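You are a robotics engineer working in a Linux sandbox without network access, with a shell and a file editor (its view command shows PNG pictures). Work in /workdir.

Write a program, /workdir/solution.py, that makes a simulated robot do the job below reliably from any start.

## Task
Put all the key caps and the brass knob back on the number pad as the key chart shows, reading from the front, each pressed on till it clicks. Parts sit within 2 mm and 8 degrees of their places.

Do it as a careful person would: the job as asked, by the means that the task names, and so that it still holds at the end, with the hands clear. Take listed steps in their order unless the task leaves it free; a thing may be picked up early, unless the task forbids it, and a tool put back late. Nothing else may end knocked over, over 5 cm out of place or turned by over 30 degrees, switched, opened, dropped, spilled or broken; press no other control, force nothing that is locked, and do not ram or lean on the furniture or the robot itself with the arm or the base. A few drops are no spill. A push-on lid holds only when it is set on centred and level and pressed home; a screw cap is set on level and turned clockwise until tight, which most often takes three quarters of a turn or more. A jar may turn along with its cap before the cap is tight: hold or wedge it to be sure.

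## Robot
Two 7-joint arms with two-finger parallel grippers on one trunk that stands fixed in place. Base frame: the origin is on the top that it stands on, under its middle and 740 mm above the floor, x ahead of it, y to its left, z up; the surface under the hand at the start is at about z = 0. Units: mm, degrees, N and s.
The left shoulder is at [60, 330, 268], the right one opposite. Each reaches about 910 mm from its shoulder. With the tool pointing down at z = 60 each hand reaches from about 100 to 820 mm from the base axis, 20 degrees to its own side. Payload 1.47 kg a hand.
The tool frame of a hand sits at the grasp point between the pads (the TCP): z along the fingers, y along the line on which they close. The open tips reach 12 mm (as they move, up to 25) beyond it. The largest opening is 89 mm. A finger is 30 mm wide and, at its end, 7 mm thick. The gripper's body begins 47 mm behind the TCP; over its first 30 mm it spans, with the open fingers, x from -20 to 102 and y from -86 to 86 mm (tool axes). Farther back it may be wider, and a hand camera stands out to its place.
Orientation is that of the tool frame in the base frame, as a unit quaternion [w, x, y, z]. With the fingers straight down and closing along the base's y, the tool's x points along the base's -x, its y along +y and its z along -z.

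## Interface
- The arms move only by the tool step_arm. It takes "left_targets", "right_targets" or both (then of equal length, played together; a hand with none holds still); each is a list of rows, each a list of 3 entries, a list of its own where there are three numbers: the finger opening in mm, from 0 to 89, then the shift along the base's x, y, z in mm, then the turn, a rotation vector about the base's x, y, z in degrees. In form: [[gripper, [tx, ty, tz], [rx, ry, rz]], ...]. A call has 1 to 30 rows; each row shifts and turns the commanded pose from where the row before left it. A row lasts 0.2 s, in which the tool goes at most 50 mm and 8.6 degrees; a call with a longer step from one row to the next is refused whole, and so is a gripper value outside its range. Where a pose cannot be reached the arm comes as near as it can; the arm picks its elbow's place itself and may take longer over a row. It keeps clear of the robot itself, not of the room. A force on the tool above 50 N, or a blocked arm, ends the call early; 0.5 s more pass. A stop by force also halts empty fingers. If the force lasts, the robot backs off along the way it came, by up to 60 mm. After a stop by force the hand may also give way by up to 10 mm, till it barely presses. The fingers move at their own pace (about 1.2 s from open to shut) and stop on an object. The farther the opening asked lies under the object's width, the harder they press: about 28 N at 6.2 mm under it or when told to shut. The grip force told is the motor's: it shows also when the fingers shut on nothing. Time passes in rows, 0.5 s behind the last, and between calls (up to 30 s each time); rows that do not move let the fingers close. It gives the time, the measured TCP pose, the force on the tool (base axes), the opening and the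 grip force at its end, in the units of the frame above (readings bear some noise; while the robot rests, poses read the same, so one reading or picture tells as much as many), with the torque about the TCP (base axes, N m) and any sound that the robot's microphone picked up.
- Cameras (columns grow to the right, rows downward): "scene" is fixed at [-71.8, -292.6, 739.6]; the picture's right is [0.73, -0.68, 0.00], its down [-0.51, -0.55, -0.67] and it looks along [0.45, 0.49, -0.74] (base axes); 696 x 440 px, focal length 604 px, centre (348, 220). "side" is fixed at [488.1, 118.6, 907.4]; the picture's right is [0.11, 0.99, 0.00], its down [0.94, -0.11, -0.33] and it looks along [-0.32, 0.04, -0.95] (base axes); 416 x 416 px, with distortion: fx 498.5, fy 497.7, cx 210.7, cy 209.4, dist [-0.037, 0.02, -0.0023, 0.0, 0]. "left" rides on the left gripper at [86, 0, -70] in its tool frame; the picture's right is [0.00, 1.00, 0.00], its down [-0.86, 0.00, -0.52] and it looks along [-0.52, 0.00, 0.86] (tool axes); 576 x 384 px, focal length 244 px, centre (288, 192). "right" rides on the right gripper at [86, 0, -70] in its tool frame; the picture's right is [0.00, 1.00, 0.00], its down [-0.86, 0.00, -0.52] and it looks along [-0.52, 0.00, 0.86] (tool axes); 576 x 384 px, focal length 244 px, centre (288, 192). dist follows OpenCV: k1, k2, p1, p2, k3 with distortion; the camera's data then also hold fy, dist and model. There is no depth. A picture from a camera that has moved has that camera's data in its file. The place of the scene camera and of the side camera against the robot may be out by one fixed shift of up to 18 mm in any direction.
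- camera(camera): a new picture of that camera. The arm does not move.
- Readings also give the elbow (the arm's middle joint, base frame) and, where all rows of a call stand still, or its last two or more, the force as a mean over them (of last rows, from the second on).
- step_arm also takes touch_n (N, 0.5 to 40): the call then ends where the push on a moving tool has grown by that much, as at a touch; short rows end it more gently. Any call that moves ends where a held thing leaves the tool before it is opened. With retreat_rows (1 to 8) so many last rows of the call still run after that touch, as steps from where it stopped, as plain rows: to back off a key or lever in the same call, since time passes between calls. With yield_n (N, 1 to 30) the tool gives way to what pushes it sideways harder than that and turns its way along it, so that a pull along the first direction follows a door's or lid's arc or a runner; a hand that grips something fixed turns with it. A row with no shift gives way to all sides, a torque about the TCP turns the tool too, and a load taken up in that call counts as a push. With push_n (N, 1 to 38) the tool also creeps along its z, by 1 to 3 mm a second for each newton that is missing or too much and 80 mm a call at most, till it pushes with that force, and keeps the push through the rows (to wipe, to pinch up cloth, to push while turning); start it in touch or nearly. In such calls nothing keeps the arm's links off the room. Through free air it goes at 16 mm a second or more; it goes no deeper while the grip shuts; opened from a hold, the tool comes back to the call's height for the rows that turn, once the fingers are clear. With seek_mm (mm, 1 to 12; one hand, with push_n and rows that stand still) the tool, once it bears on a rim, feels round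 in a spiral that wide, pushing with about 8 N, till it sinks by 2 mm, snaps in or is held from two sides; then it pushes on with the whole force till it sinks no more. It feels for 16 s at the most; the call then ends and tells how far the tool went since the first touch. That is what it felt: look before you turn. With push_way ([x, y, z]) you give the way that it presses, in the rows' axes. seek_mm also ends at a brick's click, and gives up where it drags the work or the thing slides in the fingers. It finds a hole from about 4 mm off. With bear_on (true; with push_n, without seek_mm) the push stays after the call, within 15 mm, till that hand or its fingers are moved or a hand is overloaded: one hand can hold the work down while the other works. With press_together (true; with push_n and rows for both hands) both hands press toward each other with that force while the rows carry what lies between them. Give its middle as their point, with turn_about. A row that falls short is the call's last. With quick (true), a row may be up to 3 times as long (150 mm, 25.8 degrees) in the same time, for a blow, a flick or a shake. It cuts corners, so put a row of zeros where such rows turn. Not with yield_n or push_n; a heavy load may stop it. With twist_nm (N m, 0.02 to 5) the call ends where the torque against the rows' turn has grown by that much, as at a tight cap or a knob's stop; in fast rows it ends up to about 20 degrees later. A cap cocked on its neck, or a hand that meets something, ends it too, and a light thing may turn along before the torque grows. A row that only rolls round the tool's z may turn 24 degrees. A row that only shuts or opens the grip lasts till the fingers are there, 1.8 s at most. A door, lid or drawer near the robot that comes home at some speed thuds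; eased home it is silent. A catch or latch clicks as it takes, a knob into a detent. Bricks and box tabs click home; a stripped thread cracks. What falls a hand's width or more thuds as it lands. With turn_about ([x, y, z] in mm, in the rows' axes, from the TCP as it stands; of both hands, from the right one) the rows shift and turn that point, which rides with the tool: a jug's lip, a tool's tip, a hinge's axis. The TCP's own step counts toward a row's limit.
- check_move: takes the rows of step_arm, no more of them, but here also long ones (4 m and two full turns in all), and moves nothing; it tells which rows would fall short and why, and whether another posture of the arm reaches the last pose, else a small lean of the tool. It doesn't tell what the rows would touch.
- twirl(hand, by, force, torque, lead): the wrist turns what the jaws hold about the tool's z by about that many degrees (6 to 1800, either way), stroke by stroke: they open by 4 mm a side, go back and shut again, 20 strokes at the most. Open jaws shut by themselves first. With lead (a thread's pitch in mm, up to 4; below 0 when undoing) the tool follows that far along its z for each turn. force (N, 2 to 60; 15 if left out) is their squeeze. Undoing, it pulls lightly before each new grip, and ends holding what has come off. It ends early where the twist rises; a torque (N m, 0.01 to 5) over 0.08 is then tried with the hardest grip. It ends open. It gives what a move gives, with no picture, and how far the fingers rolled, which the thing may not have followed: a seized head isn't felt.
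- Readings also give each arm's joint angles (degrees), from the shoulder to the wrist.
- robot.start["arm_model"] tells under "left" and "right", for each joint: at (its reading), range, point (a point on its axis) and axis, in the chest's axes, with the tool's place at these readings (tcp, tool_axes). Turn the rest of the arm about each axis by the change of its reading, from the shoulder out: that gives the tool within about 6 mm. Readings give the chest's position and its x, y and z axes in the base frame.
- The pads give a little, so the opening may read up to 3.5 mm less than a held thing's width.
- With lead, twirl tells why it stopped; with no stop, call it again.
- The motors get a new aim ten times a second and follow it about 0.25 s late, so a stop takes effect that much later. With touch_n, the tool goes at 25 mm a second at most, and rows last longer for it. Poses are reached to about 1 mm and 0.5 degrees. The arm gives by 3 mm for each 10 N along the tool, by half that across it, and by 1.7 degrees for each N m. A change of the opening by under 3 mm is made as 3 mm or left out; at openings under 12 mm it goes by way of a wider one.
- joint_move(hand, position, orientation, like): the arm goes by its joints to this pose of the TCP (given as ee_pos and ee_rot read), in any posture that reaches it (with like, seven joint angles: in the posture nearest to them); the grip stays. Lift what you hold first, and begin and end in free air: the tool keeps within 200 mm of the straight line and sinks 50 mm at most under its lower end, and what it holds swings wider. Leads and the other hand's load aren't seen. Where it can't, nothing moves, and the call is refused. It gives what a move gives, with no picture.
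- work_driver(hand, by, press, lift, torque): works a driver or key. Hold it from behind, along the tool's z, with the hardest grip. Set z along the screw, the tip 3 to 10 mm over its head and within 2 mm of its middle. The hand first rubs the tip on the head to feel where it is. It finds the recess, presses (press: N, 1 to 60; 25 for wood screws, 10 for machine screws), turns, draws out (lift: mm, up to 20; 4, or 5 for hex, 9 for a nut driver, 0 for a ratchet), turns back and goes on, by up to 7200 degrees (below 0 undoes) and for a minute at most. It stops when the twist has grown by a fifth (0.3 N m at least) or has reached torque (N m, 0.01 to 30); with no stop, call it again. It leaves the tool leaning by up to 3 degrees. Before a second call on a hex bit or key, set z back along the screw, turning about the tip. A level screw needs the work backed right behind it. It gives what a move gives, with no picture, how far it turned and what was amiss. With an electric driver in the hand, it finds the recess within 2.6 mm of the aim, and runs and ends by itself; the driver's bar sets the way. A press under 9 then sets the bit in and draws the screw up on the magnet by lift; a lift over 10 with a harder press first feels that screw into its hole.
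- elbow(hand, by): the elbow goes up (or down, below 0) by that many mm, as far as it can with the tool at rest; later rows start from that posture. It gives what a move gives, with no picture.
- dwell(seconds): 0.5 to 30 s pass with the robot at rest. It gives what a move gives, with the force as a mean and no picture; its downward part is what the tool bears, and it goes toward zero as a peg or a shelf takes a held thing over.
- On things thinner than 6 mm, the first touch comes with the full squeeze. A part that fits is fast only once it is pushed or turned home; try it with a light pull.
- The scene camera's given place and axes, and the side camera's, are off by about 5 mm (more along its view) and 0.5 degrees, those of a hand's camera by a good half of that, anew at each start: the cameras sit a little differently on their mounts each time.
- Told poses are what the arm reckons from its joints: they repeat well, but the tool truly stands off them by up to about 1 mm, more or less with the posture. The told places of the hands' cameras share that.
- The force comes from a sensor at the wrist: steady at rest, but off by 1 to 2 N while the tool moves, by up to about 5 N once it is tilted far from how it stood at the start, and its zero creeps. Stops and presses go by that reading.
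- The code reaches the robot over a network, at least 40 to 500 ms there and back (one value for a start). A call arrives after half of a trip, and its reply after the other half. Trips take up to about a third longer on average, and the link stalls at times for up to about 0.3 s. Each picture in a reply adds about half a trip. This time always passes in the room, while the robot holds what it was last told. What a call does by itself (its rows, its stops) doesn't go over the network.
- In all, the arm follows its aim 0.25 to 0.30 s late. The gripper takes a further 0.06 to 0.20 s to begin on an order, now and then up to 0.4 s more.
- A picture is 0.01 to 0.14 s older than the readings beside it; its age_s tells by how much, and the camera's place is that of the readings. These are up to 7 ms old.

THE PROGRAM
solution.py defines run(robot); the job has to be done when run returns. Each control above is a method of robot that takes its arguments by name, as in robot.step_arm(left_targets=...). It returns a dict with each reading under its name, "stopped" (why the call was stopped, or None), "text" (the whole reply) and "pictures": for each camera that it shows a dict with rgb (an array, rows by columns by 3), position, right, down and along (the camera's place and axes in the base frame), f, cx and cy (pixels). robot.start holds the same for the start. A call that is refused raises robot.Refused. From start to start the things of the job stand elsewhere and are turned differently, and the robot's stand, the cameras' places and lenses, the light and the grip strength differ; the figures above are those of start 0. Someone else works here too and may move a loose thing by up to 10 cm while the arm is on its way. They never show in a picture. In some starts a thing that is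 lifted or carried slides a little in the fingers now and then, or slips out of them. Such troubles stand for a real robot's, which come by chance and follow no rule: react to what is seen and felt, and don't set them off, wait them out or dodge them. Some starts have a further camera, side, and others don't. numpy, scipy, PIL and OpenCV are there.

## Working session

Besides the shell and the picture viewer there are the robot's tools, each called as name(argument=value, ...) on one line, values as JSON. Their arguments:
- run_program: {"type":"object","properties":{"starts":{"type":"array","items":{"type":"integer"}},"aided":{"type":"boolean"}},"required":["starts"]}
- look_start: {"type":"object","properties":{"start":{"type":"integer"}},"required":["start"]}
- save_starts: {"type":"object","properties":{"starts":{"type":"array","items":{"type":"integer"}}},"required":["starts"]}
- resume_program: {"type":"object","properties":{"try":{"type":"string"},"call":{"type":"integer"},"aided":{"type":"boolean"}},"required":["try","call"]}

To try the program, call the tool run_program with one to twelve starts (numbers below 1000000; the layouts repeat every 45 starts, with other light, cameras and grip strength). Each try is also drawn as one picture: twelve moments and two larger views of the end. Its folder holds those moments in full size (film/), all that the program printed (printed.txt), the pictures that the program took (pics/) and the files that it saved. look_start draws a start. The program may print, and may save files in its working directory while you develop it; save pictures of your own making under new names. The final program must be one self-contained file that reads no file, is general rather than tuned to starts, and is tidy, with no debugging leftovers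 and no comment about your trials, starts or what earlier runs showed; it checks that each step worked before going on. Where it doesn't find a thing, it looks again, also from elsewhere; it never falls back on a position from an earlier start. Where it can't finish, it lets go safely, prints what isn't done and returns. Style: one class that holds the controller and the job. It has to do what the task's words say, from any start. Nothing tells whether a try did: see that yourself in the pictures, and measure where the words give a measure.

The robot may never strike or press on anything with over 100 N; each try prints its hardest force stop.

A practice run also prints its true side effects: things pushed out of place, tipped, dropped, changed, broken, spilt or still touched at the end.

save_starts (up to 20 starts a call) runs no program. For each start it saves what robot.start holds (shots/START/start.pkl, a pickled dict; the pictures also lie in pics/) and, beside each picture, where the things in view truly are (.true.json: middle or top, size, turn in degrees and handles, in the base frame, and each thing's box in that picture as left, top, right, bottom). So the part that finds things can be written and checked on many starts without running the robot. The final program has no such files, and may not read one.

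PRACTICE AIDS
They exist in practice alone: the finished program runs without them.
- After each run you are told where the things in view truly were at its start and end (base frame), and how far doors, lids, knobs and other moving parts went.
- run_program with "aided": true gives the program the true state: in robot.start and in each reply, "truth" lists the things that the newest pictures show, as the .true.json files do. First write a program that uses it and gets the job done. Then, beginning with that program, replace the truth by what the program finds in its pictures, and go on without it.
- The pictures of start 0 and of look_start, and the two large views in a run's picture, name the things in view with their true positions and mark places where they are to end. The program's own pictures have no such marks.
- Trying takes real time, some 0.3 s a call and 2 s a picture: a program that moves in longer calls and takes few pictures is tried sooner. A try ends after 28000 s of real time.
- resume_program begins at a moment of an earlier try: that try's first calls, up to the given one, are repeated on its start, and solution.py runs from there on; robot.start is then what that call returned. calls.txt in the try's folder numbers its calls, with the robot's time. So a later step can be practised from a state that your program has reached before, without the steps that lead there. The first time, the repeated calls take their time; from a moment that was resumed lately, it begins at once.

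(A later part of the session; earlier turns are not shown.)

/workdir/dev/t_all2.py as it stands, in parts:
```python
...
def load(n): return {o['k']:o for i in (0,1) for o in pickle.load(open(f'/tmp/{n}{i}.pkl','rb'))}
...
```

run_program(starts=[1000,1001,1002,1003,1004,1005,1006,1007,1008,1009,1010,1011])

```text
start 1000: the program ran to its end; ended at 1270 s after 799 calls; force stops 0; side effects: none; picture: runs/035_start1000/film.png
truly, at the start (base frame, mm): brass knob middle [271.0, -19.0, 12.0], turned 86.0 degrees; lock key cap middle [298.0, 393.0, 10.0], turned -107.0 degrees; divide key cap middle [340.0, 23.0, 10.0], turned -100.0 degrees; times key cap middle [358.0, 339.0, 10.0], turned -97.0 degrees; minus key cap middle [406.0, 19.0, 10.0], turned -89.0 degrees; seven key cap middle [330.0, -35.0, 10.0], turned 69.0 degrees; eight key cap middle [417.0, -33.0, 10.0], turned -132.0 degrees; nine key cap middle [364.0, 385.0, 10.0], turned -7.0 degrees; plus key cap middle [250.0, 399.0, 10.0], turned 151.0 degrees; four key cap middle [227.0, 356.0, 10.0], turned -91.0 degrees; five key cap middle [287.0, 25.0, 10.0], turned -83.0 degrees; six key cap middle [292.0, 347.0, 10.0], turned -85.0 degrees; one key cap middle [343.0, 69.0, 10.0], turned -86.0 degrees; two key cap middle [352.0, 293.0, 10.0], turned -105.0 degrees; three key cap middle [409.0, 65.0, 10.0], turned -106.0 degrees; enter key cap middle [277.0, 73.0, 10.0], turned -94.0 degrees
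truly, at the end (base frame, mm): brass knob middle [401.0, 138.0, 30.0], turned 112.0 degrees; lock key cap middle [378.0, 196.0, 31.0], turned -94.0 degrees; divide key cap middle [376.0, 177.0, 31.0], turned -94.0 degrees; times key cap middle [375.0, 158.0, 31.0], turned -94.0 degrees; minus key cap middle [374.0, 139.0, 31.0], turned -93.0 degrees; seven key cap middle [359.0, 198.0, 31.0], turned -94.0 degrees; eight key cap middle [357.0, 179.0, 31.0], turned -95.0 degrees; nine key cap middle [356.0, 160.0, 31.0], turned -95.0 degrees; plus key cap middle [346.0, 141.0, 31.0], turned -94.0 degrees; four key cap middle [340.0, 199.0, 31.0], turned -93.0 degrees; five key cap middle [338.0, 180.0, 31.0], turned -93.0 degrees; six key cap middle [337.0, 161.0, 31.0], turned -96.0 degrees; one key cap middle [321.0, 200.0, 31.0], turned -94.0 degrees; two key cap middle [319.0, 181.0, 31.0], turned -95.0 degrees; three key cap middle [318.0, 162.0, 31.0], turned -94.0 degrees; enter key cap middle [308.0, 144.0, 31.0], turned -91.0 degrees
four: nothing was felt below the fingers
All the key caps and the knob are on the pad, and each has clicked.

start 1001: the program ran to its end; ended at 947 s after 671 calls; force stops 0; side effects: none; picture: runs/035_start1001/film.png
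truly, at the start (base frame, mm): brass knob middle [231.0, 280.0, 12.0], turned 96.0 degrees; lock key cap middle [170.0, 676.0, 10.0], turned -75.0 degrees; divide key cap middle [292.0, 332.0, 10.0], turned -90.0 degrees; times key cap middle [236.0, 672.0, 10.0], turned -156.0 degrees; minus key cap middle [358.0, 339.0, 10.0], turned -79.0 degrees; seven key cap middle [276.0, 291.0, 10.0], turned 66.0 degrees; eight key cap middle [363.0, 293.0, 10.0], turned 6.0 degrees; nine key cap middle [213.0, 709.0, 10.0], turned 161.0 degrees; plus key cap middle [110.0, 648.0, 10.0], turned -65.0 degrees; four key cap middle [130.0, 607.0, 10.0], turned -59.0 degrees; five key cap middle [227.0, 326.0, 10.0], turned -74.0 degrees; six key cap middle [189.0, 634.0, 10.0], turned -53.0 degrees; one key cap middle [288.0, 378.0, 10.0], turned -76.0 degrees; two key cap middle [248.0, 631.0, 10.0], turned 105.0 degrees; three key cap middle [353.0, 384.0, 10.0], turned -96.0 degrees; enter key cap middle [222.0, 371.0, 10.0], turned -84.0 degrees
truly, at the end (base frame, mm): brass knob middle [334.0, 456.0, 30.0], turned 161.0 degrees; lock key cap middle [302.0, 510.0, 31.0], turned -85.0 degrees; divide key cap middle [303.0, 491.0, 31.0], turned -84.0 degrees; times key cap middle [305.0, 472.0, 31.0], turned -85.0 degrees; minus key cap middle [307.0, 453.0, 31.0], turned -85.0 degrees; seven key cap middle [283.0, 508.0, 31.0], turned -84.0 degrees; eight key cap middle [285.0, 489.0, 31.0], turned -84.0 degrees; nine key cap middle [286.0, 470.0, 31.0], turned -84.0 degrees; plus key cap middle [279.0, 450.0, 31.0], turned -87.0 degrees; four key cap middle [264.0, 506.0, 31.0], turned -85.0 degrees; five key cap middle [266.0, 487.0, 31.0], turned -84.0 degrees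; six key cap middle [267.0, 468.0, 31.0], turned -85.0 degrees; one key cap middle [245.0, 504.0, 31.0], turned -86.0 degrees; two key cap middle [247.0, 486.0, 31.0], turned -84.0 degrees; three key cap middle [248.0, 467.0, 31.0], turned -84.0 degrees; enter key cap middle [241.0, 447.0, 31.0], turned -85.0 degrees
All the key caps and the knob are on the pad, and each has clicked.

start 1002: the program ran to its end; ended at 1646 s after 1035 calls; force stops 0; side effects: none; picture: runs/035_start1002/film.png
truly, at the start (base frame, mm): brass knob middle [236.0, 59.0, 12.0], turned 93.0 degrees; lock key cap middle [250.0, 456.0, 10.0], turned -89.0 degrees; divide key cap middle [300.0, 109.0, 10.0], turned -93.0 degrees; times key cap middle [324.0, 423.0, 10.0], turned -79.0 degrees; minus key cap middle [366.0, 112.0, 10.0], turned -82.0 degrees; seven key cap middle [291.0, 48.0, 10.0], turned -30.0 degrees; eight key cap middle [368.0, 66.0, 10.0], turned 3.0 degrees; nine key cap middle [318.0, 459.0, 10.0], turned 81.0 degrees; plus key cap middle [186.0, 443.0, 10.0], turned -79.0 degrees; four key cap middle [194.0, 398.0, 10.0], turned -73.0 degrees; five key cap middle [234.0, 105.0, 10.0], turned -77.0 degrees; six key cap middle [259.0, 410.0, 10.0], turned -67.0 degrees; one key cap middle [297.0, 155.0, 10.0], turned -79.0 degrees; two key cap middle [333.0, 378.0, 10.0], turned -87.0 degrees; three key cap middle [363.0, 158.0, 10.0], turned -99.0 degrees; enter key cap middle [232.0, 151.0, 10.0], turned -87.0 degrees
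truly, at the end (base frame, mm): brass knob middle [347.0, 230.0, 30.0], turned 125.0 degrees; lock key cap middle [317.0, 286.0, 31.0], turned -87.0 degrees; divide key cap middle [318.0, 267.0, 31.0], turned -89.0 degrees; times key cap middle [319.0, 247.0, 31.0], turned -87.0 degrees; minus key cap middle [320.0, 228.0, 31.0], turned -87.0 degrees; seven key cap middle [298.0, 285.0, 31.0], turned -88.0 degrees; eight key cap middle [299.0, 266.0, 31.0], turned -88.0 degrees; nine key cap middle [300.0, 247.0, 31.0], turned -86.0 degrees; plus key cap middle [291.0, 227.0, 31.0], turned -88.0 degrees; four key cap middle [279.0, 284.0, 31.0], turned -87.0 degrees; five key cap middle [280.0, 265.0, 31.0], turned -87.0 degrees; six key cap middle [281.0, 246.0, 31.0], turned -87.0 degrees; one key cap middle [260.0, 283.0, 31.0], turned -86.0 degrees; two key cap middle [261.0, 264.0, 31.0], turned -89.0 degrees; three key cap middle [262.0, 245.0, 31.0], turned -88.0 degrees; enter key cap middle [253.0, 225.0, 31.0], turned -84.0 degrees
nine: stopped (left hand): the held thing left the tool; the commanded pose is now the measured one
nine: stopped (left hand): the held thing left the tool; the commanded pose is now the measured one
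plus: stopped (left hand): the held thing left the tool; the commanded pose is now the measured one
All the key caps and the knob are on the pad, and each has clicked.

start 1003: the program ran to its end; ended at 2187 s after 1258 calls; force stops 0; side effects: none; picture: runs/035_start1003/film.png
truly, at the start (base frame, mm): brass knob middle [257.0, 2.0, 12.0], turned 94.0 degrees; lock key cap middle [281.0, 446.0, 10.0], turned -146.0 degrees; divide key cap middle [320.0, 52.0, 10.0], turned -92.0 degrees; times key cap middle [368.0, 379.0, 10.0], turned -134.0 degrees; minus key cap middle [386.0, 56.0, 10.0], turned -81.0 degrees; seven key cap middle [323.0, 6.0, 10.0], turned -176.0 degrees; eight key cap middle [389.0, 11.0, 10.0], turned 4.0 degrees; nine key cap middle [370.0, 426.0, 10.0], turned 30.0 degrees; plus key cap middle [226.0, 432.0, 10.0], turned -94.0 degrees; four key cap middle [221.0, 397.0, 10.0], turned 74.0 degrees; five key cap middle [254.0, 48.0, 10.0], turned -76.0 degrees; six key cap middle [277.0, 393.0, 10.0], turned 116.0 degrees; one key cap middle [317.0, 98.0, 10.0], turned -78.0 degrees; two key cap middle [352.0, 331.0, 10.0], turned -102.0 degrees; three key cap middle [383.0, 102.0, 10.0], turned -98.0 degrees; enter key cap middle [251.0, 94.0, 10.0], turned -86.0 degrees
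truly, at the end (base frame, mm): brass knob middle [366.0, 174.0, 30.0], turned 127.0 degrees; lock key cap middle [336.0, 230.0, 31.0], turned -86.0 degrees; divide key cap middle [337.0, 211.0, 31.0], turned -87.0 degrees; times key cap middle [338.0, 192.0, 31.0], turned -85.0 degrees; minus key cap middle [339.0, 173.0, 31.0], turned -86.0 degrees; seven key cap middle [317.0, 228.0, 31.0], turned -86.0 degrees; eight key cap middle [318.0, 209.0, 31.0], turned -87.0 degrees; nine key cap middle [319.0, 190.0, 31.0], turned -87.0 degrees; plus key cap middle [311.0, 171.0, 31.0], turned -88.0 degrees; four key cap middle [298.0, 227.0, 31.0], turned -86.0 degrees; five key cap middle [299.0, 208.0, 31.0], turned -86.0 degrees; six key cap middle [300.0, 189.0, 31.0], turned -85.0 degrees; one key cap middle [279.0, 226.0, 31.0], turned -87.0 degrees; two key cap middle [280.0, 207.0, 31.0], turned -86.0 degrees; three key cap middle [281.0, 188.0, 31.0], turned -86.0 degrees; enter key cap middle [273.0, 168.0, 31.0], turned -85.0 degrees
nine: it did not stay on its stem
nine: the fingers shut on nothing
nine: stopped in row 3 (left hand): the held thing left the tool; the commanded pose is now the measured one
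nine: stopped in row 3 (left hand): the held thing left the tool; the commanded pose is now the measured one
nine: the fingers shut on nothing
nine: the fingers shut on nothing
nine: the fingers shut on nothing
All the key caps and the knob are on the pad, and each has clicked.

start 1004: the program ran to its end; ended at 1344 s after 851 calls; force stops 0; side effects: none; picture: runs/035_start1004/film.png
truly, at the start (base frame, mm): brass knob middle [198.0, 258.0, 12.0], turned 99.0 degrees; lock key cap middle [149.0, 652.0, 10.0], turned -103.0 degrees; divide key cap middle [256.0, 314.0, 10.0], turned -87.0 degrees; times key cap middle [210.0, 622.0, 10.0], turned -81.0 degrees; minus key cap middle [321.0, 324.0, 10.0], turned -76.0 degrees; seven key cap middle [263.0, 268.0, 10.0], turned -171.0 degrees; eight key cap middle [328.0, 278.0, 10.0], turned 9.0 degrees; nine key cap middle [203.0, 667.0, 10.0], turned 9.0 degrees; plus key cap middle [73.0, 647.0, 10.0], turned -81.0 degrees; four key cap middle [80.0, 602.0, 10.0], turned -75.0 degrees; five key cap middle [191.0, 304.0, 10.0], turned -71.0 degrees; six key cap middle [152.0, 604.0, 10.0], turned 117.0 degrees; one key cap middle [249.0, 359.0, 10.0], turned -73.0 degrees; two key cap middle [237.0, 575.0, 10.0], turned -97.0 degrees; three key cap middle [314.0, 369.0, 10.0], turned -93.0 degrees; enter key cap middle [184.0, 349.0, 10.0], turned -81.0 degrees
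truly, at the end (base frame, mm): brass knob middle [304.0, 436.0, 30.0], turned -168.0 degrees; lock key cap middle [271.0, 490.0, 31.0], turned -83.0 degrees; divide key cap middle [273.0, 471.0, 31.0], turned -83.0 degrees; times key cap middle [275.0, 452.0, 31.0], turned -82.0 degrees; minus key cap middle [278.0, 433.0, 31.0], turned -83.0 degrees; seven key cap middle [252.0, 488.0, 31.0], turned -84.0 degrees; eight key cap middle [254.0, 469.0, 31.0], turned -83.0 degrees; nine key cap middle [256.0, 450.0, 31.0], turned -84.0 degrees; plus key cap middle [249.0, 430.0, 31.0], turned -82.0 degrees; four key cap middle [233.0, 485.0, 31.0], turned -83.0 degrees; five key cap middle [235.0, 467.0, 31.0], turned -81.0 degrees; six key cap middle [238.0, 448.0, 31.0], turned -83.0 degrees; one key cap middle [214.0, 483.0, 31.0], turned -86.0 degrees; two key cap middle [216.0, 464.0, 31.0], turned -84.0 degrees; three key cap middle [219.0, 445.0, 31.0], turned -84.0 degrees; enter key cap middle [211.0, 425.0, 31.0], turned -81.0 degrees
seven: it is no longer where it was seen
knob: nothing was felt below the fingers
knob: stopped (left hand): the held thing left the tool; the commanded pose is now the measured one
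All the key caps and the knob are on the pad, and each has clicked.

start 1005: the program ran to its end; ended at 1104 s after 792 calls; force stops 0; side effects: none; picture: runs/035_start1005/film.png
truly, at the start (base frame, mm): brass knob middle [276.0, 10.0, 12.0], turned 91.0 degrees; lock key cap middle [326.0, 401.0, 10.0], turned -103.0 degrees; divide key cap middle [341.0, 58.0, 10.0], turned -95.0 degrees; times key cap middle [390.0, 351.0, 10.0], turned -93.0 degrees; minus key cap middle [407.0, 59.0, 10.0], turned -84.0 degrees; seven key cap middle [353.0, 17.0, 10.0], turned 46.0 degrees; eight key cap middle [408.0, 13.0, 10.0], turned 1.0 degrees; nine key cap middle [392.0, 397.0, 10.0], turned -3.0 degrees; plus key cap middle [261.0, 404.0, 10.0], turned -93.0 degrees; four key cap middle [258.0, 358.0, 10.0], turned -87.0 degrees; five key cap middle [275.0, 56.0, 10.0], turned -79.0 degrees; six key cap middle [324.0, 355.0, 10.0], turned -81.0 degrees; one key cap middle [340.0, 104.0, 10.0], turned -81.0 degrees; two key cap middle [387.0, 305.0, 10.0], turned -101.0 degrees; three key cap middle [416.0, 94.0, 10.0], turned -102.0 degrees; enter key cap middle [274.0, 102.0, 10.0], turned -89.0 degrees
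truly, at the end (base frame, mm): brass knob middle [393.0, 176.0, 30.0], turned 122.0 degrees; lock key cap middle [364.0, 233.0, 31.0], turned -89.0 degrees; divide key cap middle [365.0, 214.0, 31.0], turned -87.0 degrees; times key cap middle [365.0, 195.0, 31.0], turned -88.0 degrees; minus key cap middle [366.0, 176.0, 31.0], turned -89.0 degrees; seven key cap middle [345.0, 233.0, 31.0], turned -89.0 degrees; eight key cap middle [346.0, 214.0, 31.0], turned -88.0 degrees; nine key cap middle [346.0, 195.0, 31.0], turned -91.0 degrees; plus key cap middle [337.0, 175.0, 31.0], turned -86.0 degrees; four key cap middle [326.0, 232.0, 31.0], turned -89.0 degrees; five key cap middle [327.0, 213.0, 31.0], turned -89.0 degrees; six key cap middle [327.0, 194.0, 31.0], turned -89.0 degrees; one key cap middle [307.0, 232.0, 31.0], turned -89.0 degrees; two key cap middle [308.0, 213.0, 31.0], turned -89.0 degrees; three key cap middle [308.0, 194.0, 31.0], turned -90.0 degrees; enter key cap middle [299.0, 175.0, 31.0], turned -89.0 degrees
eight: nothing was felt below the fingers
All the key caps and the knob are on the pad, and each has clicked.

start 1006: the program ran to its end; ended at 1149 s after 711 calls; force stops 0; side effects: none; picture: runs/035_start1006/film.png
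truly, at the start (base frame, mm): brass knob middle [255.0, 214.0, 12.0], turned 97.0 degrees; lock key cap middle [255.0, 630.0, 10.0], turned -80.0 degrees; divide key cap middle [315.0, 267.0, 10.0], turned -89.0 degrees; times key cap middle [333.0, 610.0, 10.0], turned -70.0 degrees; minus key cap middle [381.0, 275.0, 10.0], turned -78.0 degrees; seven key cap middle [321.0, 222.0, 10.0], turned -173.0 degrees; eight key cap middle [386.0, 229.0, 10.0], turned 7.0 degrees; nine key cap middle [317.0, 653.0, 10.0], turned 20.0 degrees; plus key cap middle [194.0, 607.0, 10.0], turned -70.0 degrees; four key cap middle [209.0, 564.0, 10.0], turned -64.0 degrees; five key cap middle [250.0, 259.0, 10.0], turned -73.0 degrees; six key cap middle [271.0, 587.0, 10.0], turned -58.0 degrees; one key cap middle [310.0, 313.0, 10.0], turned -75.0 degrees; two key cap middle [349.0, 567.0, 10.0], turned -78.0 degrees; three key cap middle [368.0, 334.0, 10.0], turned 50.0 degrees; enter key cap middle [229.0, 310.0, 10.0], turned 117.0 degrees
truly, at the end (base frame, mm): brass knob middle [350.0, 386.0, 30.0], turned 131.0 degrees; lock key cap middle [319.0, 441.0, 31.0], turned -85.0 degrees; divide key cap middle [320.0, 422.0, 31.0], turned -86.0 degrees; times key cap middle [322.0, 403.0, 31.0], turned -86.0 degrees; minus key cap middle [323.0, 384.0, 31.0], turned -84.0 degrees; seven key cap middle [300.0, 440.0, 31.0], turned -86.0 degrees; eight key cap middle [301.0, 421.0, 31.0], turned -86.0 degrees; nine key cap middle [303.0, 402.0, 31.0], turned -86.0 degrees; plus key cap middle [294.0, 382.0, 31.0], turned -88.0 degrees; four key cap middle [281.0, 438.0, 31.0], turned -86.0 degrees; five key cap middle [282.0, 419.0, 31.0], turned -86.0 degrees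; six key cap middle [284.0, 400.0, 31.0], turned -85.0 degrees; one key cap middle [262.0, 437.0, 31.0], turned -87.0 degrees; two key cap middle [263.0, 418.0, 31.0], turned -85.0 degrees; three key cap middle [265.0, 399.0, 31.0], turned -85.0 degrees; enter key cap middle [256.0, 379.0, 31.0], turned -85.0 degrees
lock: it does not lie as it was seen
knob: it is no longer where it was seen
All the key caps and the knob are on the pad, and each has clicked.

start 1007: the program ran to its end; ended at 1160 s after 804 calls; force stops 0; side effects: none; picture: runs/035_start1007/film.png
truly, at the start (base frame, mm): brass knob middle [261.0, -23.0, 12.0], turned 88.0 degrees; lock key cap middle [334.0, 392.0, 10.0], turned -117.0 degrees; divide key cap middle [328.0, 21.0, 10.0], turned -98.0 degrees; times key cap middle [384.0, 329.0, 10.0], turned -107.0 degrees; minus key cap middle [394.0, 19.0, 10.0], turned -87.0 degrees; seven key cap middle [327.0, -25.0, 10.0], turned 178.0 degrees; eight key cap middle [393.0, -27.0, 10.0], turned -2.0 degrees; nine key cap middle [411.0, 390.0, 10.0], turned 17.0 degrees; plus key cap middle [271.0, 411.0, 10.0], turned -107.0 degrees; four key cap middle [258.0, 367.0, 10.0], turned -101.0 degrees; five key cap middle [262.0, 23.0, 10.0], turned -82.0 degrees; six key cap middle [321.0, 348.0, 10.0], turned -95.0 degrees; one key cap middle [330.0, 67.0, 10.0], turned -84.0 degrees; two key cap middle [371.0, 285.0, 10.0], turned -115.0 degrees; three key cap middle [396.0, 65.0, 10.0], turned -104.0 degrees; enter key cap middle [264.0, 69.0, 10.0], turned -92.0 degrees
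truly, at the end (base frame, mm): brass knob middle [386.0, 137.0, 30.0], turned 117.0 degrees; lock key cap middle [361.0, 195.0, 31.0], turned -92.0 degrees; divide key cap middle [360.0, 176.0, 31.0], turned -92.0 degrees; times key cap middle [359.0, 157.0, 31.0], turned -92.0 degrees; minus key cap middle [359.0, 138.0, 31.0], turned -93.0 degrees; seven key cap middle [341.0, 195.0, 31.0], turned -95.0 degrees; eight key cap middle [341.0, 176.0, 31.0], turned -90.0 degrees; nine key cap middle [340.0, 157.0, 31.0], turned -92.0 degrees; plus key cap middle [330.0, 139.0, 31.0], turned -91.0 degrees; four key cap middle [322.0, 196.0, 31.0], turned -91.0 degrees; five key cap middle [322.0, 177.0, 31.0], turned -92.0 degrees; six key cap middle [321.0, 158.0, 31.0], turned -92.0 degrees; one key cap middle [303.0, 197.0, 31.0], turned -92.0 degrees; two key cap middle [303.0, 177.0, 31.0], turned -93.0 degrees; three key cap middle [302.0, 158.0, 31.0], turned -93.0 degrees; enter key cap middle [292.0, 140.0, 31.0], turned -92.0 degrees
All the key caps and the knob are on the pad, and each has clicked.

start 1008: the program ran to its end; ended at 1291 s after 874 calls; force stops 0; side effects: none; picture: runs/035_start1008/film.png
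truly, at the start (base frame, mm): brass knob middle [266.0, -53.0, 12.0], turned 87.0 degrees; lock key cap middle [287.0, 350.0, 10.0], turned 6.0 degrees; divide key cap middle [334.0, -11.0, 10.0], turned -99.0 degrees; times key cap middle [340.0, 296.0, 10.0], turned -89.0 degrees; minus key cap middle [400.0, -15.0, 10.0], turned -88.0 degrees; seven key cap middle [332.0, -57.0, 10.0], turned 177.0 degrees; eight key cap middle [412.0, -65.0, 10.0], turned 147.0 degrees; nine key cap middle [339.0, 342.0, 10.0], turned 1.0 degrees; plus key cap middle [207.0, 340.0, 10.0], turned -89.0 degrees; four key cap middle [208.0, 294.0, 10.0], turned -83.0 degrees; five key cap middle [268.0, -7.0, 10.0], turned -83.0 degrees; six key cap middle [274.0, 295.0, 10.0], turned -77.0 degrees; one key cap middle [337.0, 35.0, 10.0], turned -85.0 degrees; two key cap middle [341.0, 250.0, 10.0], turned -97.0 degrees; three key cap middle [413.0, 24.0, 10.0], turned -75.0 degrees; enter key cap middle [271.0, 39.0, 10.0], turned -93.0 degrees
truly, at the end (base frame, mm): brass knob middle [394.0, 105.0, 30.0], turned 144.0 degrees; lock key cap middle [370.0, 163.0, 31.0], turned -92.0 degrees; divide key cap middle [369.0, 144.0, 31.0], turned -93.0 degrees; times key cap middle [368.0, 125.0, 31.0], turned -92.0 degrees; minus key cap middle [367.0, 106.0, 31.0], turned -92.0 degrees; seven key cap middle [351.0, 164.0, 31.0], turned -93.0 degrees; eight key cap middle [350.0, 145.0, 31.0], turned -93.0 degrees; nine key cap middle [349.0, 126.0, 31.0], turned -94.0 degrees; plus key cap middle [339.0, 107.0, 31.0], turned -93.0 degrees; four key cap middle [332.0, 165.0, 31.0], turned -92.0 degrees; five key cap middle [331.0, 146.0, 31.0], turned -92.0 degrees; six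 key cap middle [330.0, 127.0, 31.0], turned -91.0 degrees; one key cap middle [313.0, 166.0, 31.0], turned -92.0 degrees; two key cap middle [312.0, 147.0, 31.0], turned -91.0 degrees; three key cap middle [311.0, 128.0, 31.0], turned -93.0 degrees; enter key cap middle [301.0, 109.0, 31.0], turned -92.0 degrees
dot: nothing was felt below the fingers
All the key caps and the knob are on the pad, and each has clicked.

start 1009: the program ran to its end; ended at 1285 s after 801 calls; force stops 0; side effects: none; picture: runs/035_start1009/film.png
truly, at the start (base frame, mm): brass knob middle [241.0, 26.0, 12.0], turned 86.0 degrees; lock key cap middle [270.0, 450.0, 10.0], turned -93.0 degrees; divide key cap middle [311.0, 67.0, 10.0], turned -100.0 degrees; times key cap middle [341.0, 412.0, 10.0], turned -83.0 degrees; minus key cap middle [376.0, 62.0, 10.0], turned -89.0 degrees; seven key cap middle [307.0, 21.0, 10.0], turned 176.0 degrees; eight key cap middle [393.0, 22.0, 10.0], turned -122.0 degrees; nine key cap middle [335.0, 458.0, 10.0], turned 7.0 degrees; plus key cap middle [204.0, 442.0, 10.0], turned -83.0 degrees; four key cap middle [210.0, 396.0, 10.0], turned -77.0 degrees; five key cap middle [245.0, 72.0, 10.0], turned -84.0 degrees; six key cap middle [275.0, 404.0, 10.0], turned -71.0 degrees; one key cap middle [314.0, 113.0, 10.0], turned -86.0 degrees; two key cap middle [346.0, 366.0, 10.0], turned -91.0 degrees; three key cap middle [380.0, 108.0, 10.0], turned -106.0 degrees; enter key cap middle [248.0, 118.0, 10.0], turned -94.0 degrees
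truly, at the end (base frame, mm): brass knob middle [373.0, 182.0, 30.0], turned 111.0 degrees; lock key cap middle [350.0, 241.0, 31.0], turned -94.0 degrees; divide key cap middle [349.0, 222.0, 31.0], turned -94.0 degrees; times key cap middle [347.0, 203.0, 31.0], turned -95.0 degrees; minus key cap middle [346.0, 184.0, 31.0], turned -95.0 degrees; seven key cap middle [331.0, 242.0, 31.0], turned -94.0 degrees; eight key cap middle [330.0, 223.0, 31.0], turned -94.0 degrees; nine key cap middle [328.0, 204.0, 31.0], turned -93.0 degrees; plus key cap middle [317.0, 186.0, 31.0], turned -97.0 degrees; four key cap middle [312.0, 244.0, 31.0], turned -93.0 degrees; five key cap middle [311.0, 225.0, 31.0], turned -93.0 degrees; six key cap middle [309.0, 206.0, 31.0], turned -93.0 degrees; one key cap middle [293.0, 245.0, 31.0], turned -94.0 degrees; two key cap middle [292.0, 226.0, 31.0], turned -94.0 degrees; three key cap middle [290.0, 207.0, 31.0], turned -91.0 degrees; enter key cap middle [279.0, 189.0, 31.0], turned -96.0 degrees
All the key caps and the knob are on the pad, and each has clicked.

start 1010: the program ran to its end; ended at 1471 s after 826 calls; force stops 0; side effects: none; picture: runs/035_start1010/film.png
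truly, at the start (base frame, mm): brass knob middle [255.0, -43.0, 12.0], turned 86.0 degrees; lock key cap middle [301.0, 358.0, 10.0], turned -110.0 degrees; divide key cap middle [324.0, -2.0, 10.0], turned -100.0 degrees; times key cap middle [375.0, 311.0, 10.0], turned -170.0 degrees; minus key cap middle [396.0, -18.0, 10.0], turned -40.0 degrees; seven key cap middle [321.0, -47.0, 10.0], turned 176.0 degrees; eight key cap middle [387.0, -52.0, 10.0], turned -4.0 degrees; nine key cap middle [366.0, 346.0, 10.0], turned -10.0 degrees; plus key cap middle [236.0, 369.0, 10.0], turned -100.0 degrees; four key cap middle [239.0, 331.0, 10.0], turned -170.0 degrees; five key cap middle [258.0, 3.0, 10.0], turned -84.0 degrees; six key cap middle [311.0, 307.0, 10.0], turned 40.0 degrees; one key cap middle [327.0, 44.0, 10.0], turned -86.0 degrees; two key cap middle [350.0, 256.0, 10.0], turned -108.0 degrees; three key cap middle [393.0, 40.0, 10.0], turned -106.0 degrees; enter key cap middle [261.0, 49.0, 10.0], turned -94.0 degrees
truly, at the end (base frame, mm): brass knob middle [385.0, 114.0, 30.0], turned 113.0 degrees; lock key cap middle [362.0, 173.0, 31.0], turned -95.0 degrees; divide key cap middle [361.0, 154.0, 31.0], turned -94.0 degrees; times key cap middle [360.0, 135.0, 31.0], turned -94.0 degrees; minus key cap middle [358.0, 116.0, 31.0], turned -94.0 degrees; seven key cap middle [343.0, 174.0, 31.0], turned -93.0 degrees; eight key cap middle [342.0, 155.0, 31.0], turned -93.0 degrees; nine key cap middle [341.0, 136.0, 31.0], turned -94.0 degrees; plus key cap middle [330.0, 117.0, 31.0], turned -92.0 degrees; four key cap middle [324.0, 175.0, 31.0], turned -93.0 degrees; five key cap middle [323.0, 156.0, 31.0], turned -94.0 degrees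; six key cap middle [322.0, 137.0, 31.0], turned -94.0 degrees; one key cap middle [305.0, 176.0, 31.0], turned -94.0 degrees; two key cap middle [304.0, 157.0, 31.0], turned -93.0 degrees; three key cap middle [303.0, 138.0, 31.0], turned -95.0 degrees; enter key cap middle [292.0, 120.0, 31.0], turned -92.0 degrees
four: nothing was felt below the fingers
All the key caps and the knob are on the pad, and each has clicked.

start 1011: the program ran to its end; ended at 1152 s after 758 calls; force stops 0; side effects: none; picture: runs/035_start1011/film.png
truly, at the start (base frame, mm): brass knob middle [279.0, -14.0, 12.0], turned 87.0 degrees; lock key cap middle [363.0, 403.0, 10.0], turned -102.0 degrees; divide key cap middle [347.0, 29.0, 10.0], turned -99.0 degrees; times key cap middle [427.0, 354.0, 10.0], turned -92.0 degrees; minus key cap middle [413.0, 26.0, 10.0], turned -88.0 degrees; seven key cap middle [334.0, -11.0, 10.0], turned -103.0 degrees; eight key cap middle [411.0, -20.0, 10.0], turned -3.0 degrees; nine key cap middle [429.0, 400.0, 10.0], turned -2.0 degrees; plus key cap middle [316.0, 398.0, 10.0], turned -85.0 degrees; four key cap middle [295.0, 360.0, 10.0], turned -86.0 degrees; five key cap middle [281.0, 32.0, 10.0], turned -83.0 degrees; six key cap middle [361.0, 357.0, 10.0], turned -80.0 degrees; one key cap middle [349.0, 75.0, 10.0], turned -85.0 degrees; two key cap middle [425.0, 308.0, 10.0], turned -100.0 degrees; three key cap middle [415.0, 72.0, 10.0], turned -105.0 degrees; enter key cap middle [283.0, 78.0, 10.0], turned -93.0 degrees
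truly, at the end (base frame, mm): brass knob middle [394.0, 143.0, 30.0], turned 114.0 degrees; lock key cap middle [370.0, 202.0, 31.0], turned -93.0 degrees; divide key cap middle [369.0, 183.0, 31.0], turned -93.0 degrees; times key cap middle [368.0, 164.0, 31.0], turned -92.0 degrees; minus key cap middle [367.0, 145.0, 31.0], turned -93.0 degrees; seven key cap middle [351.0, 203.0, 31.0], turned -92.0 degrees; eight key cap middle [350.0, 184.0, 31.0], turned -94.0 degrees; nine key cap middle [349.0, 165.0, 31.0], turned -93.0 degrees; plus key cap middle [338.0, 146.0, 31.0], turned -93.0 degrees; four key cap middle [332.0, 204.0, 31.0], turned -93.0 degrees; five key cap middle [331.0, 185.0, 31.0], turned -94.0 degrees; six key cap middle [330.0, 166.0, 31.0], turned -93.0 degrees; one key cap middle [313.0, 205.0, 31.0], turned -93.0 degrees; two key cap middle [312.0, 186.0, 31.0], turned -94.0 degrees; three key cap middle [311.0, 167.0, 31.0], turned -91.0 degrees; enter key cap middle [300.0, 148.0, 31.0], turned -93.0 degrees
lock: it is no longer where it was seen
All the key caps and the knob are on the pad, and each has clicked.
```

```bash
cd /workdir; ls runs/035_start1003; ls runs/035_start1003/pics | tail -4; head -3 runs/035_start1003/calls.txt | cut -c1-300; cat $(ls runs/035_start1003/pics/*.json | tail -1) | cut -c1-600
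```

```text
calls.txt
film
film.png
pics
printed.txt
solution.py
991_left.json
991_left.png
994_left.json
994_left.png
1 4.2 s step_arm
2 5.7 s joint_move
3 6.9 s joint_move
{"position": [300.4, 173.0, 155.4], "right": [0.9965, 0.0836, 0.0005], "down": [0.0713, -0.8537, 0.5159], "along": [0.0435, -0.514, -0.8567], "f": 244.0, "cx": 288.0, "cy": 192.0, "age_s": 0.097}
```

View /workdir/runs/035_start1003/film.png

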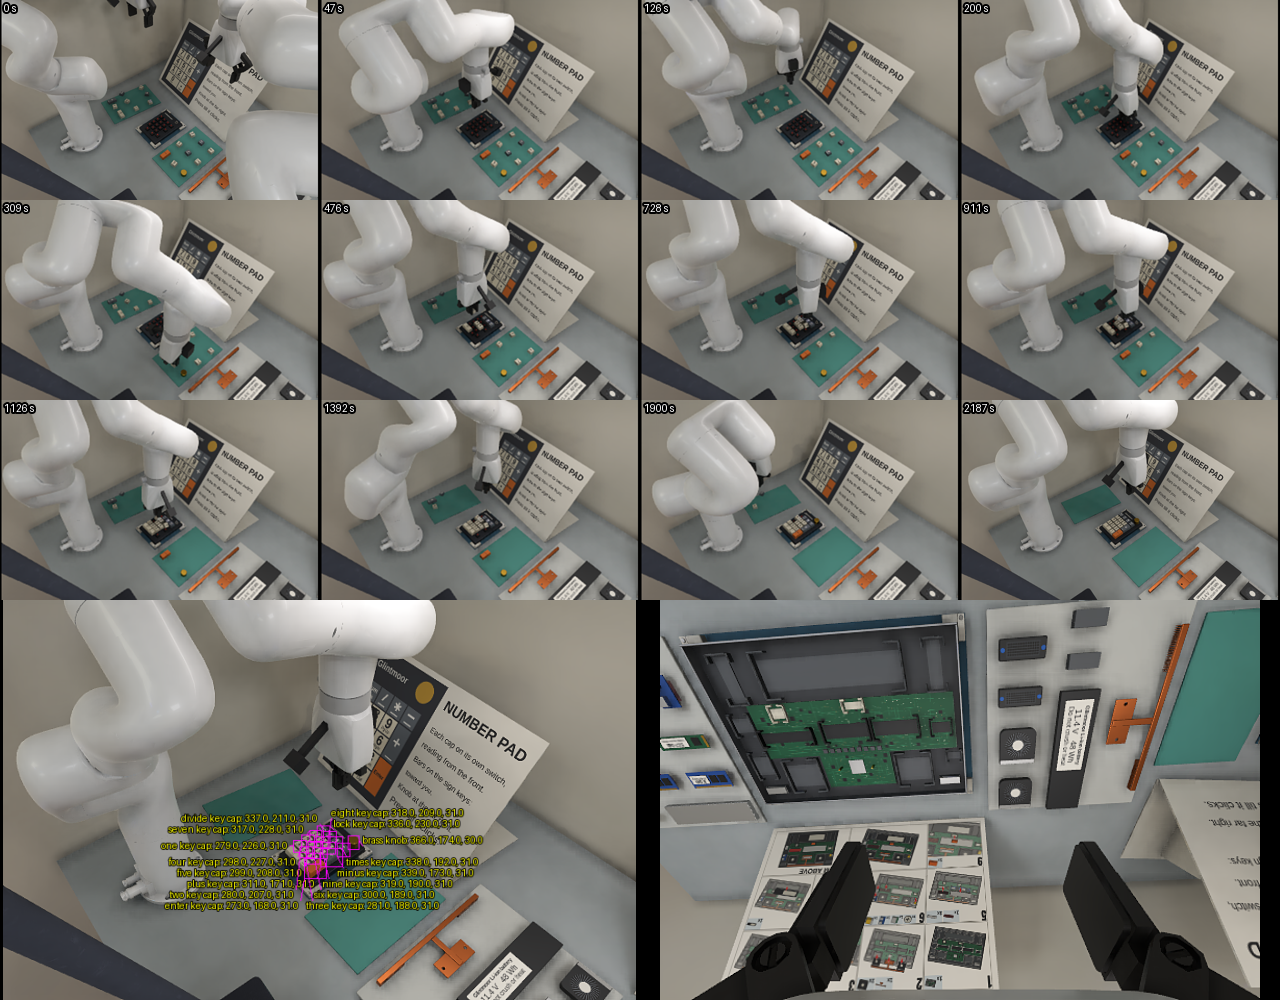

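```bash
cd /workdir/dev; cat > finals.py <<'E'
import sys,glob,json,os,cv2,numpy as np
def num(f): return int(os.path.basename(f).split('_')[0])
T=[]
for d in sorted(glob.glob(f'/workdir/runs/{sys.argv[1]}*')):
    f=max(glob.glob(d+'/pics/*_left.png'),key=num); im=cv2.imread(f)[10:235,160:416].copy()
    im=cv2.resize(im,None,fx=1.2,fy=1.2,interpolation=cv2.INTER_CUBIC); cv2.putText(im,d.split('start')[1],(3,14),0,0.5,(0,255,255)); T.append(im)
while len(T)%4: T.append(T[0]*0)
cv2.imwrite('/tmp/a.png',np.vstack([np.hstack(T[i:i+4]) for i in range(0,len(T),4)]))
E
python finals.py 035; ls ../runs/035_start1003/pics/*left.png | xargs -n1 basename | cut -d_ -f1 | sort -n | tr '\n' ' '
```

```text
000 007 017 020 029 031 038 041 054 056 063 068 072 077 081 092 097 102 108 120 126 134 143 151 160 168 177 181 185 194 203 212 216 220 229 238 245 253 264 272 282 287 292 296 306 313 322 329 339 346 353 360 371 378 387 392 396 404 413 422 426 430 445 452 470 474 478 481 485 491 493 507 510 516 519 533 537 543 545 558 560 566 568 580 583 586 592 603 606 612 614 630 637 644 648 653 663 670 677 681 685 694 701 708 712 717 721 727 731 734 740 743 746 752 754 760 764 770 772 775 780 783 791 796 799 805 807 811 814 821 823 826 830 837 839 843 847 851 857 862 865 872 875 879 882 888 890 900 907 910 916 919 926 931 941 980 983 989 991 994 1001 1009 1013 1019 1024 1029 1034 1039 1043 1052 1060 1067 1071 1075 1083 1091 1101 1108 1117 1122 1131 1136 1143 1150 1162 1166 1170 1181 1183 1211 1222 1258 1260 1265 1267 1271 1278 1293 1297 1301 1307 1309 1315 1317 1321 1329 
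```

View /tmp/a.png

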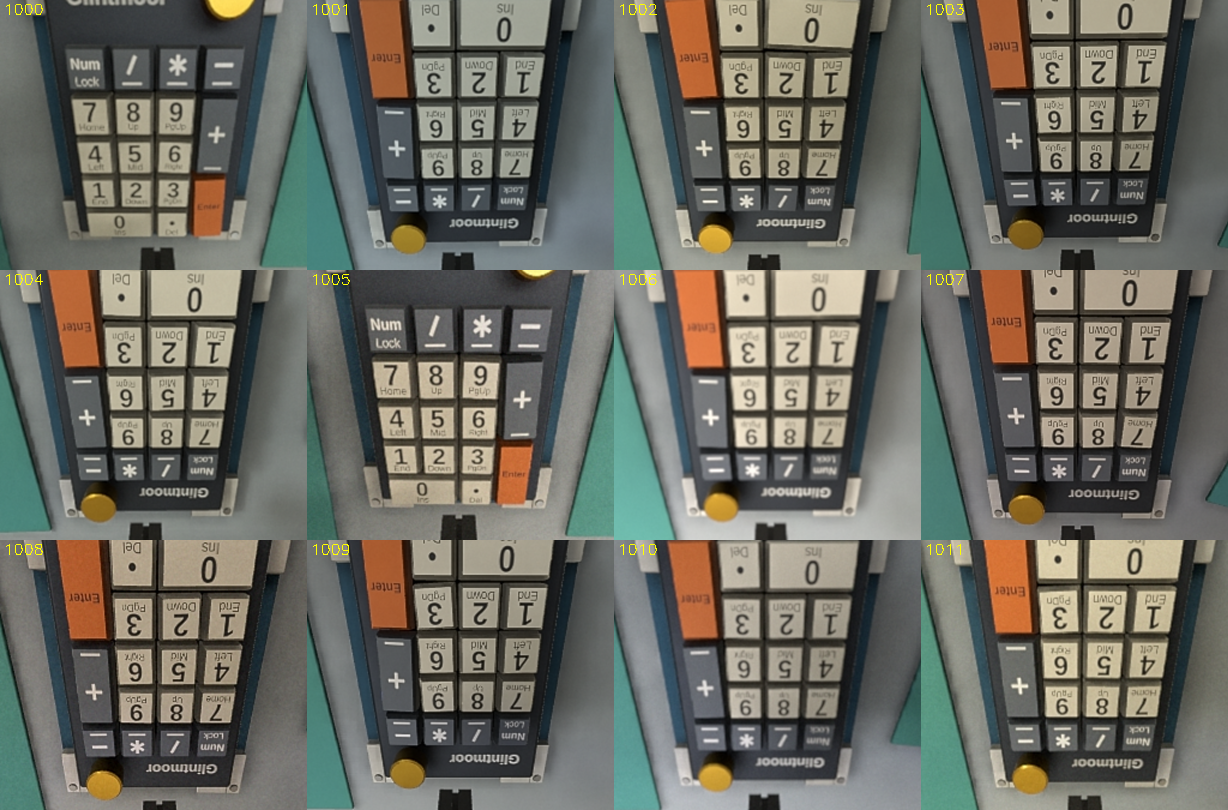

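```bash
cd /workdir/dev; cat > pics.py <<'E'
import sys,glob,cv2,numpy as np
d=glob.glob(f'/workdir/runs/{sys.argv[1]}*')[0]; x0,y0,x1,y1=map(int,sys.argv[3].split(',')); z=float(sys.argv[4]); n=int(sys.argv[5]); T=[]
for k in sys.argv[2].split(','):
    im=cv2.imread(f'{d}/pics/{int(k):03d}_left.png')[y0:y1,x0:x1]; im=cv2.resize(im,None,fx=z,fy=z,interpolation=cv2.INTER_CUBIC); cv2.putText(im,k,(3,14),0,0.5,(0,255,255)); T.append(im)
while len(T)%n: T.append(T[0]*0)
cv2.imwrite('/tmp/a.png',np.vstack([np.hstack(T[i:i+n]) for i in range(0,len(T),n)]))
E
python pics.py 035_start1003 670,677,681,685,694,701,708,712,717,721,727,731,734,740,743,746,752,754,760,764,770,772,775,780 200,70,376,240 1.2 6
```

```text
(no output)
```

View /tmp/a.png

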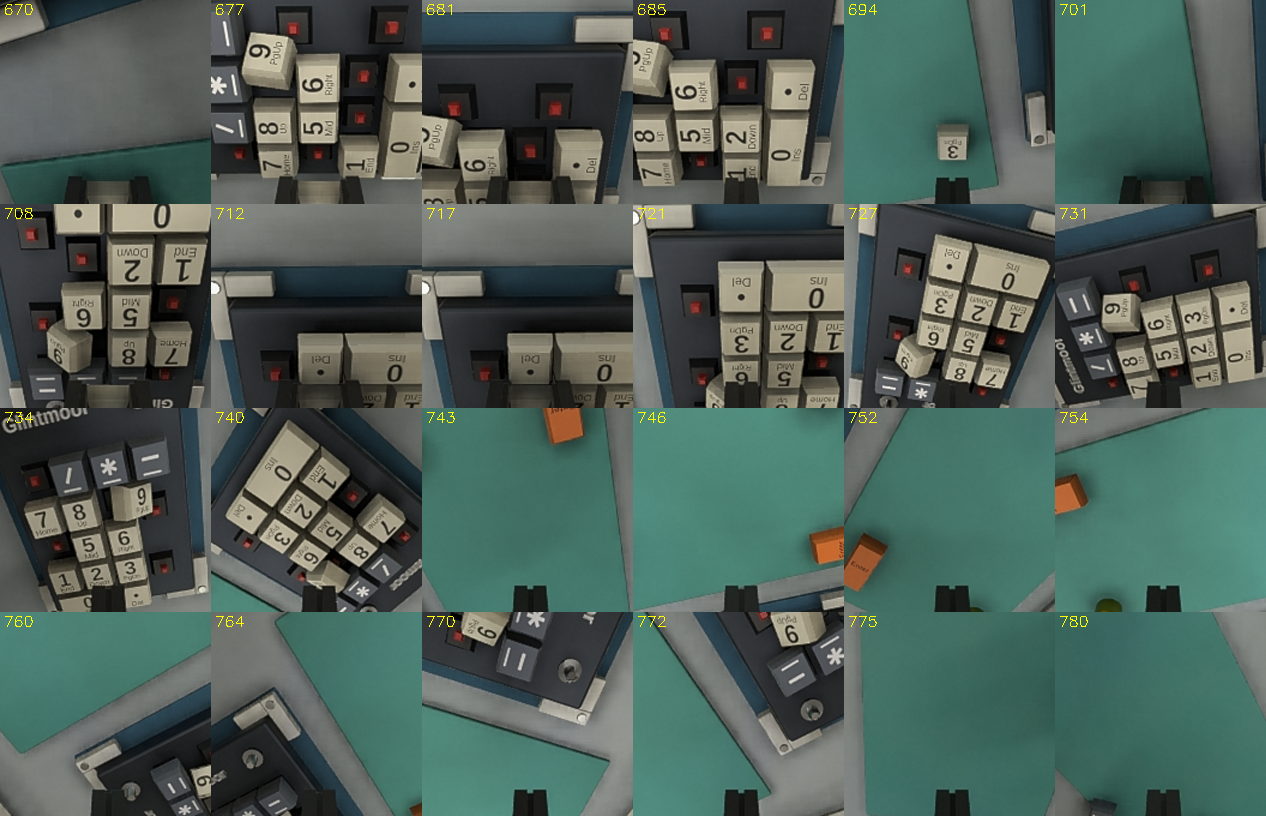

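```bash
cd /workdir/dev; python pics.py 035_start1003 452,470,474,478,481,485,507,510,533,537,558,560,580,583,603,606,630,637 200,90,376,260 1.2 6; cp /tmp/a.png /tmp/b.png; python pics.py 035_start1003 0,38,41,54,56,63,68,72,77 0,0,576,300 0.74 3
```

```text
(no output)
```

View /tmp/b.png

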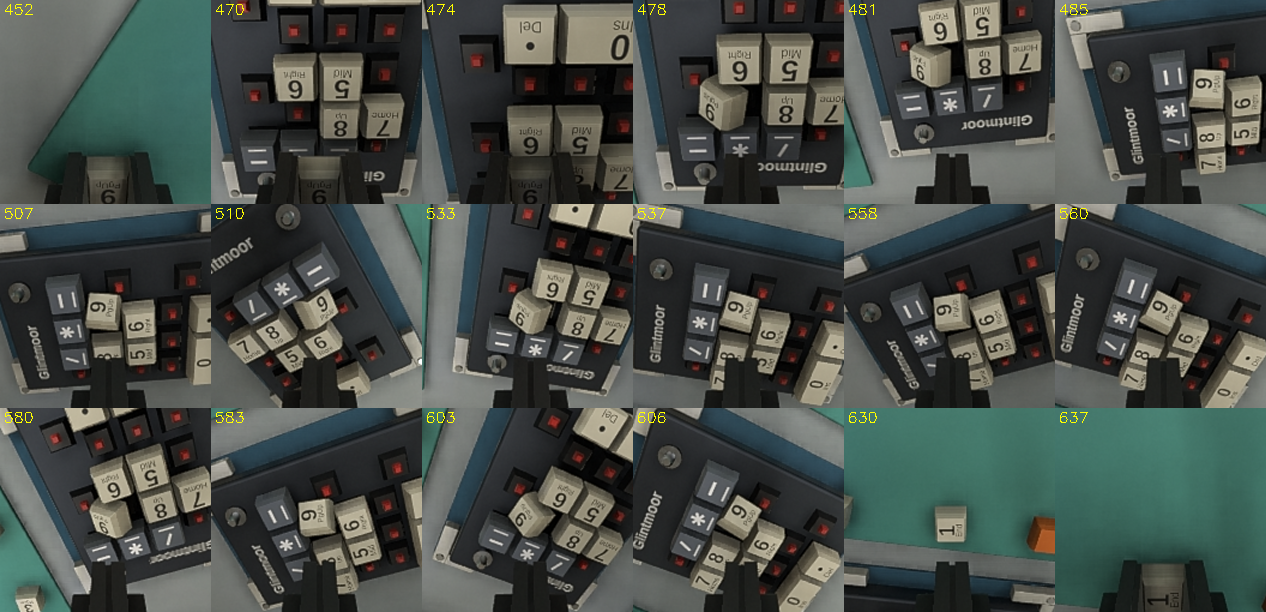

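View /tmp/a.png

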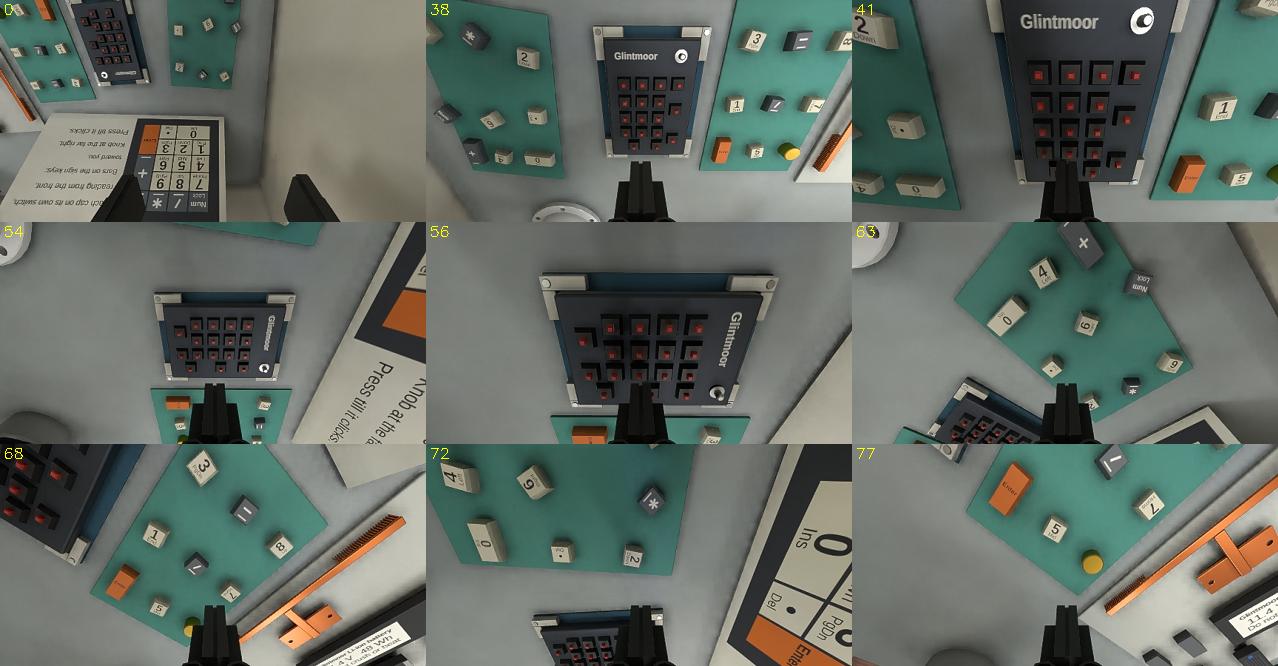

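```bash
cd /workdir/dev; python pics.py 035_start1003 81,92,97,102,931,941,980,1001,1013 0,0,576,300 0.74 3; cp /workdir/solution.py /workdir/dev/solution_v8.py; cat driver.py; for k in 63 72 77 81 92 97 102 931 941 980; do python -c "
import json;d=json.load(open('/workdir/runs/035_start1003/pics/%03d_left.json'%$k));print($k,d['position'],d['along'])"; done
```

```text
import sys,pickle
sys.path.insert(0,'/workdir/dev')
from job import *
from harness import Spy,quiet
def run(robot):
    spy=Spy(robot); j=spy.job=NumberPadJob(spy); quiet(spy); pickle.dump(robot.start,open('start.pkl','wb'))
    try: j.run()
    finally: spy.save()
63 [221.9, 421.1, 174.9] [0.3668, -0.3679, -0.8544]
72 [358.6, 399.6, 174.5] [-0.002, -0.5179, -0.8554]
77 [291.1, 71.7, 174.7] [-0.362, -0.3663, -0.8572]
81 [447.3, 143.2, 174.9] [-0.3668, -0.3635, -0.8563]
92 [424.1, 466.2, 175.2] [-0.3658, -0.3629, -0.8571]
97 [329.8, 336.6, 174.7] [0.3646, -0.366, -0.8562]
102 [265.3, -58.6, 174.7] [-0.3626, 0.365, -0.8574]
931 [300.0, 457.3, 279.3] [-0.4883, -0.1726, -0.8554]
941 [192.2, 426.6, 174.3] [0.3605, -0.3732, -0.8548]
980 [234.0, 113.5, 174.4] [0.4898, -0.1716, -0.8548]
```

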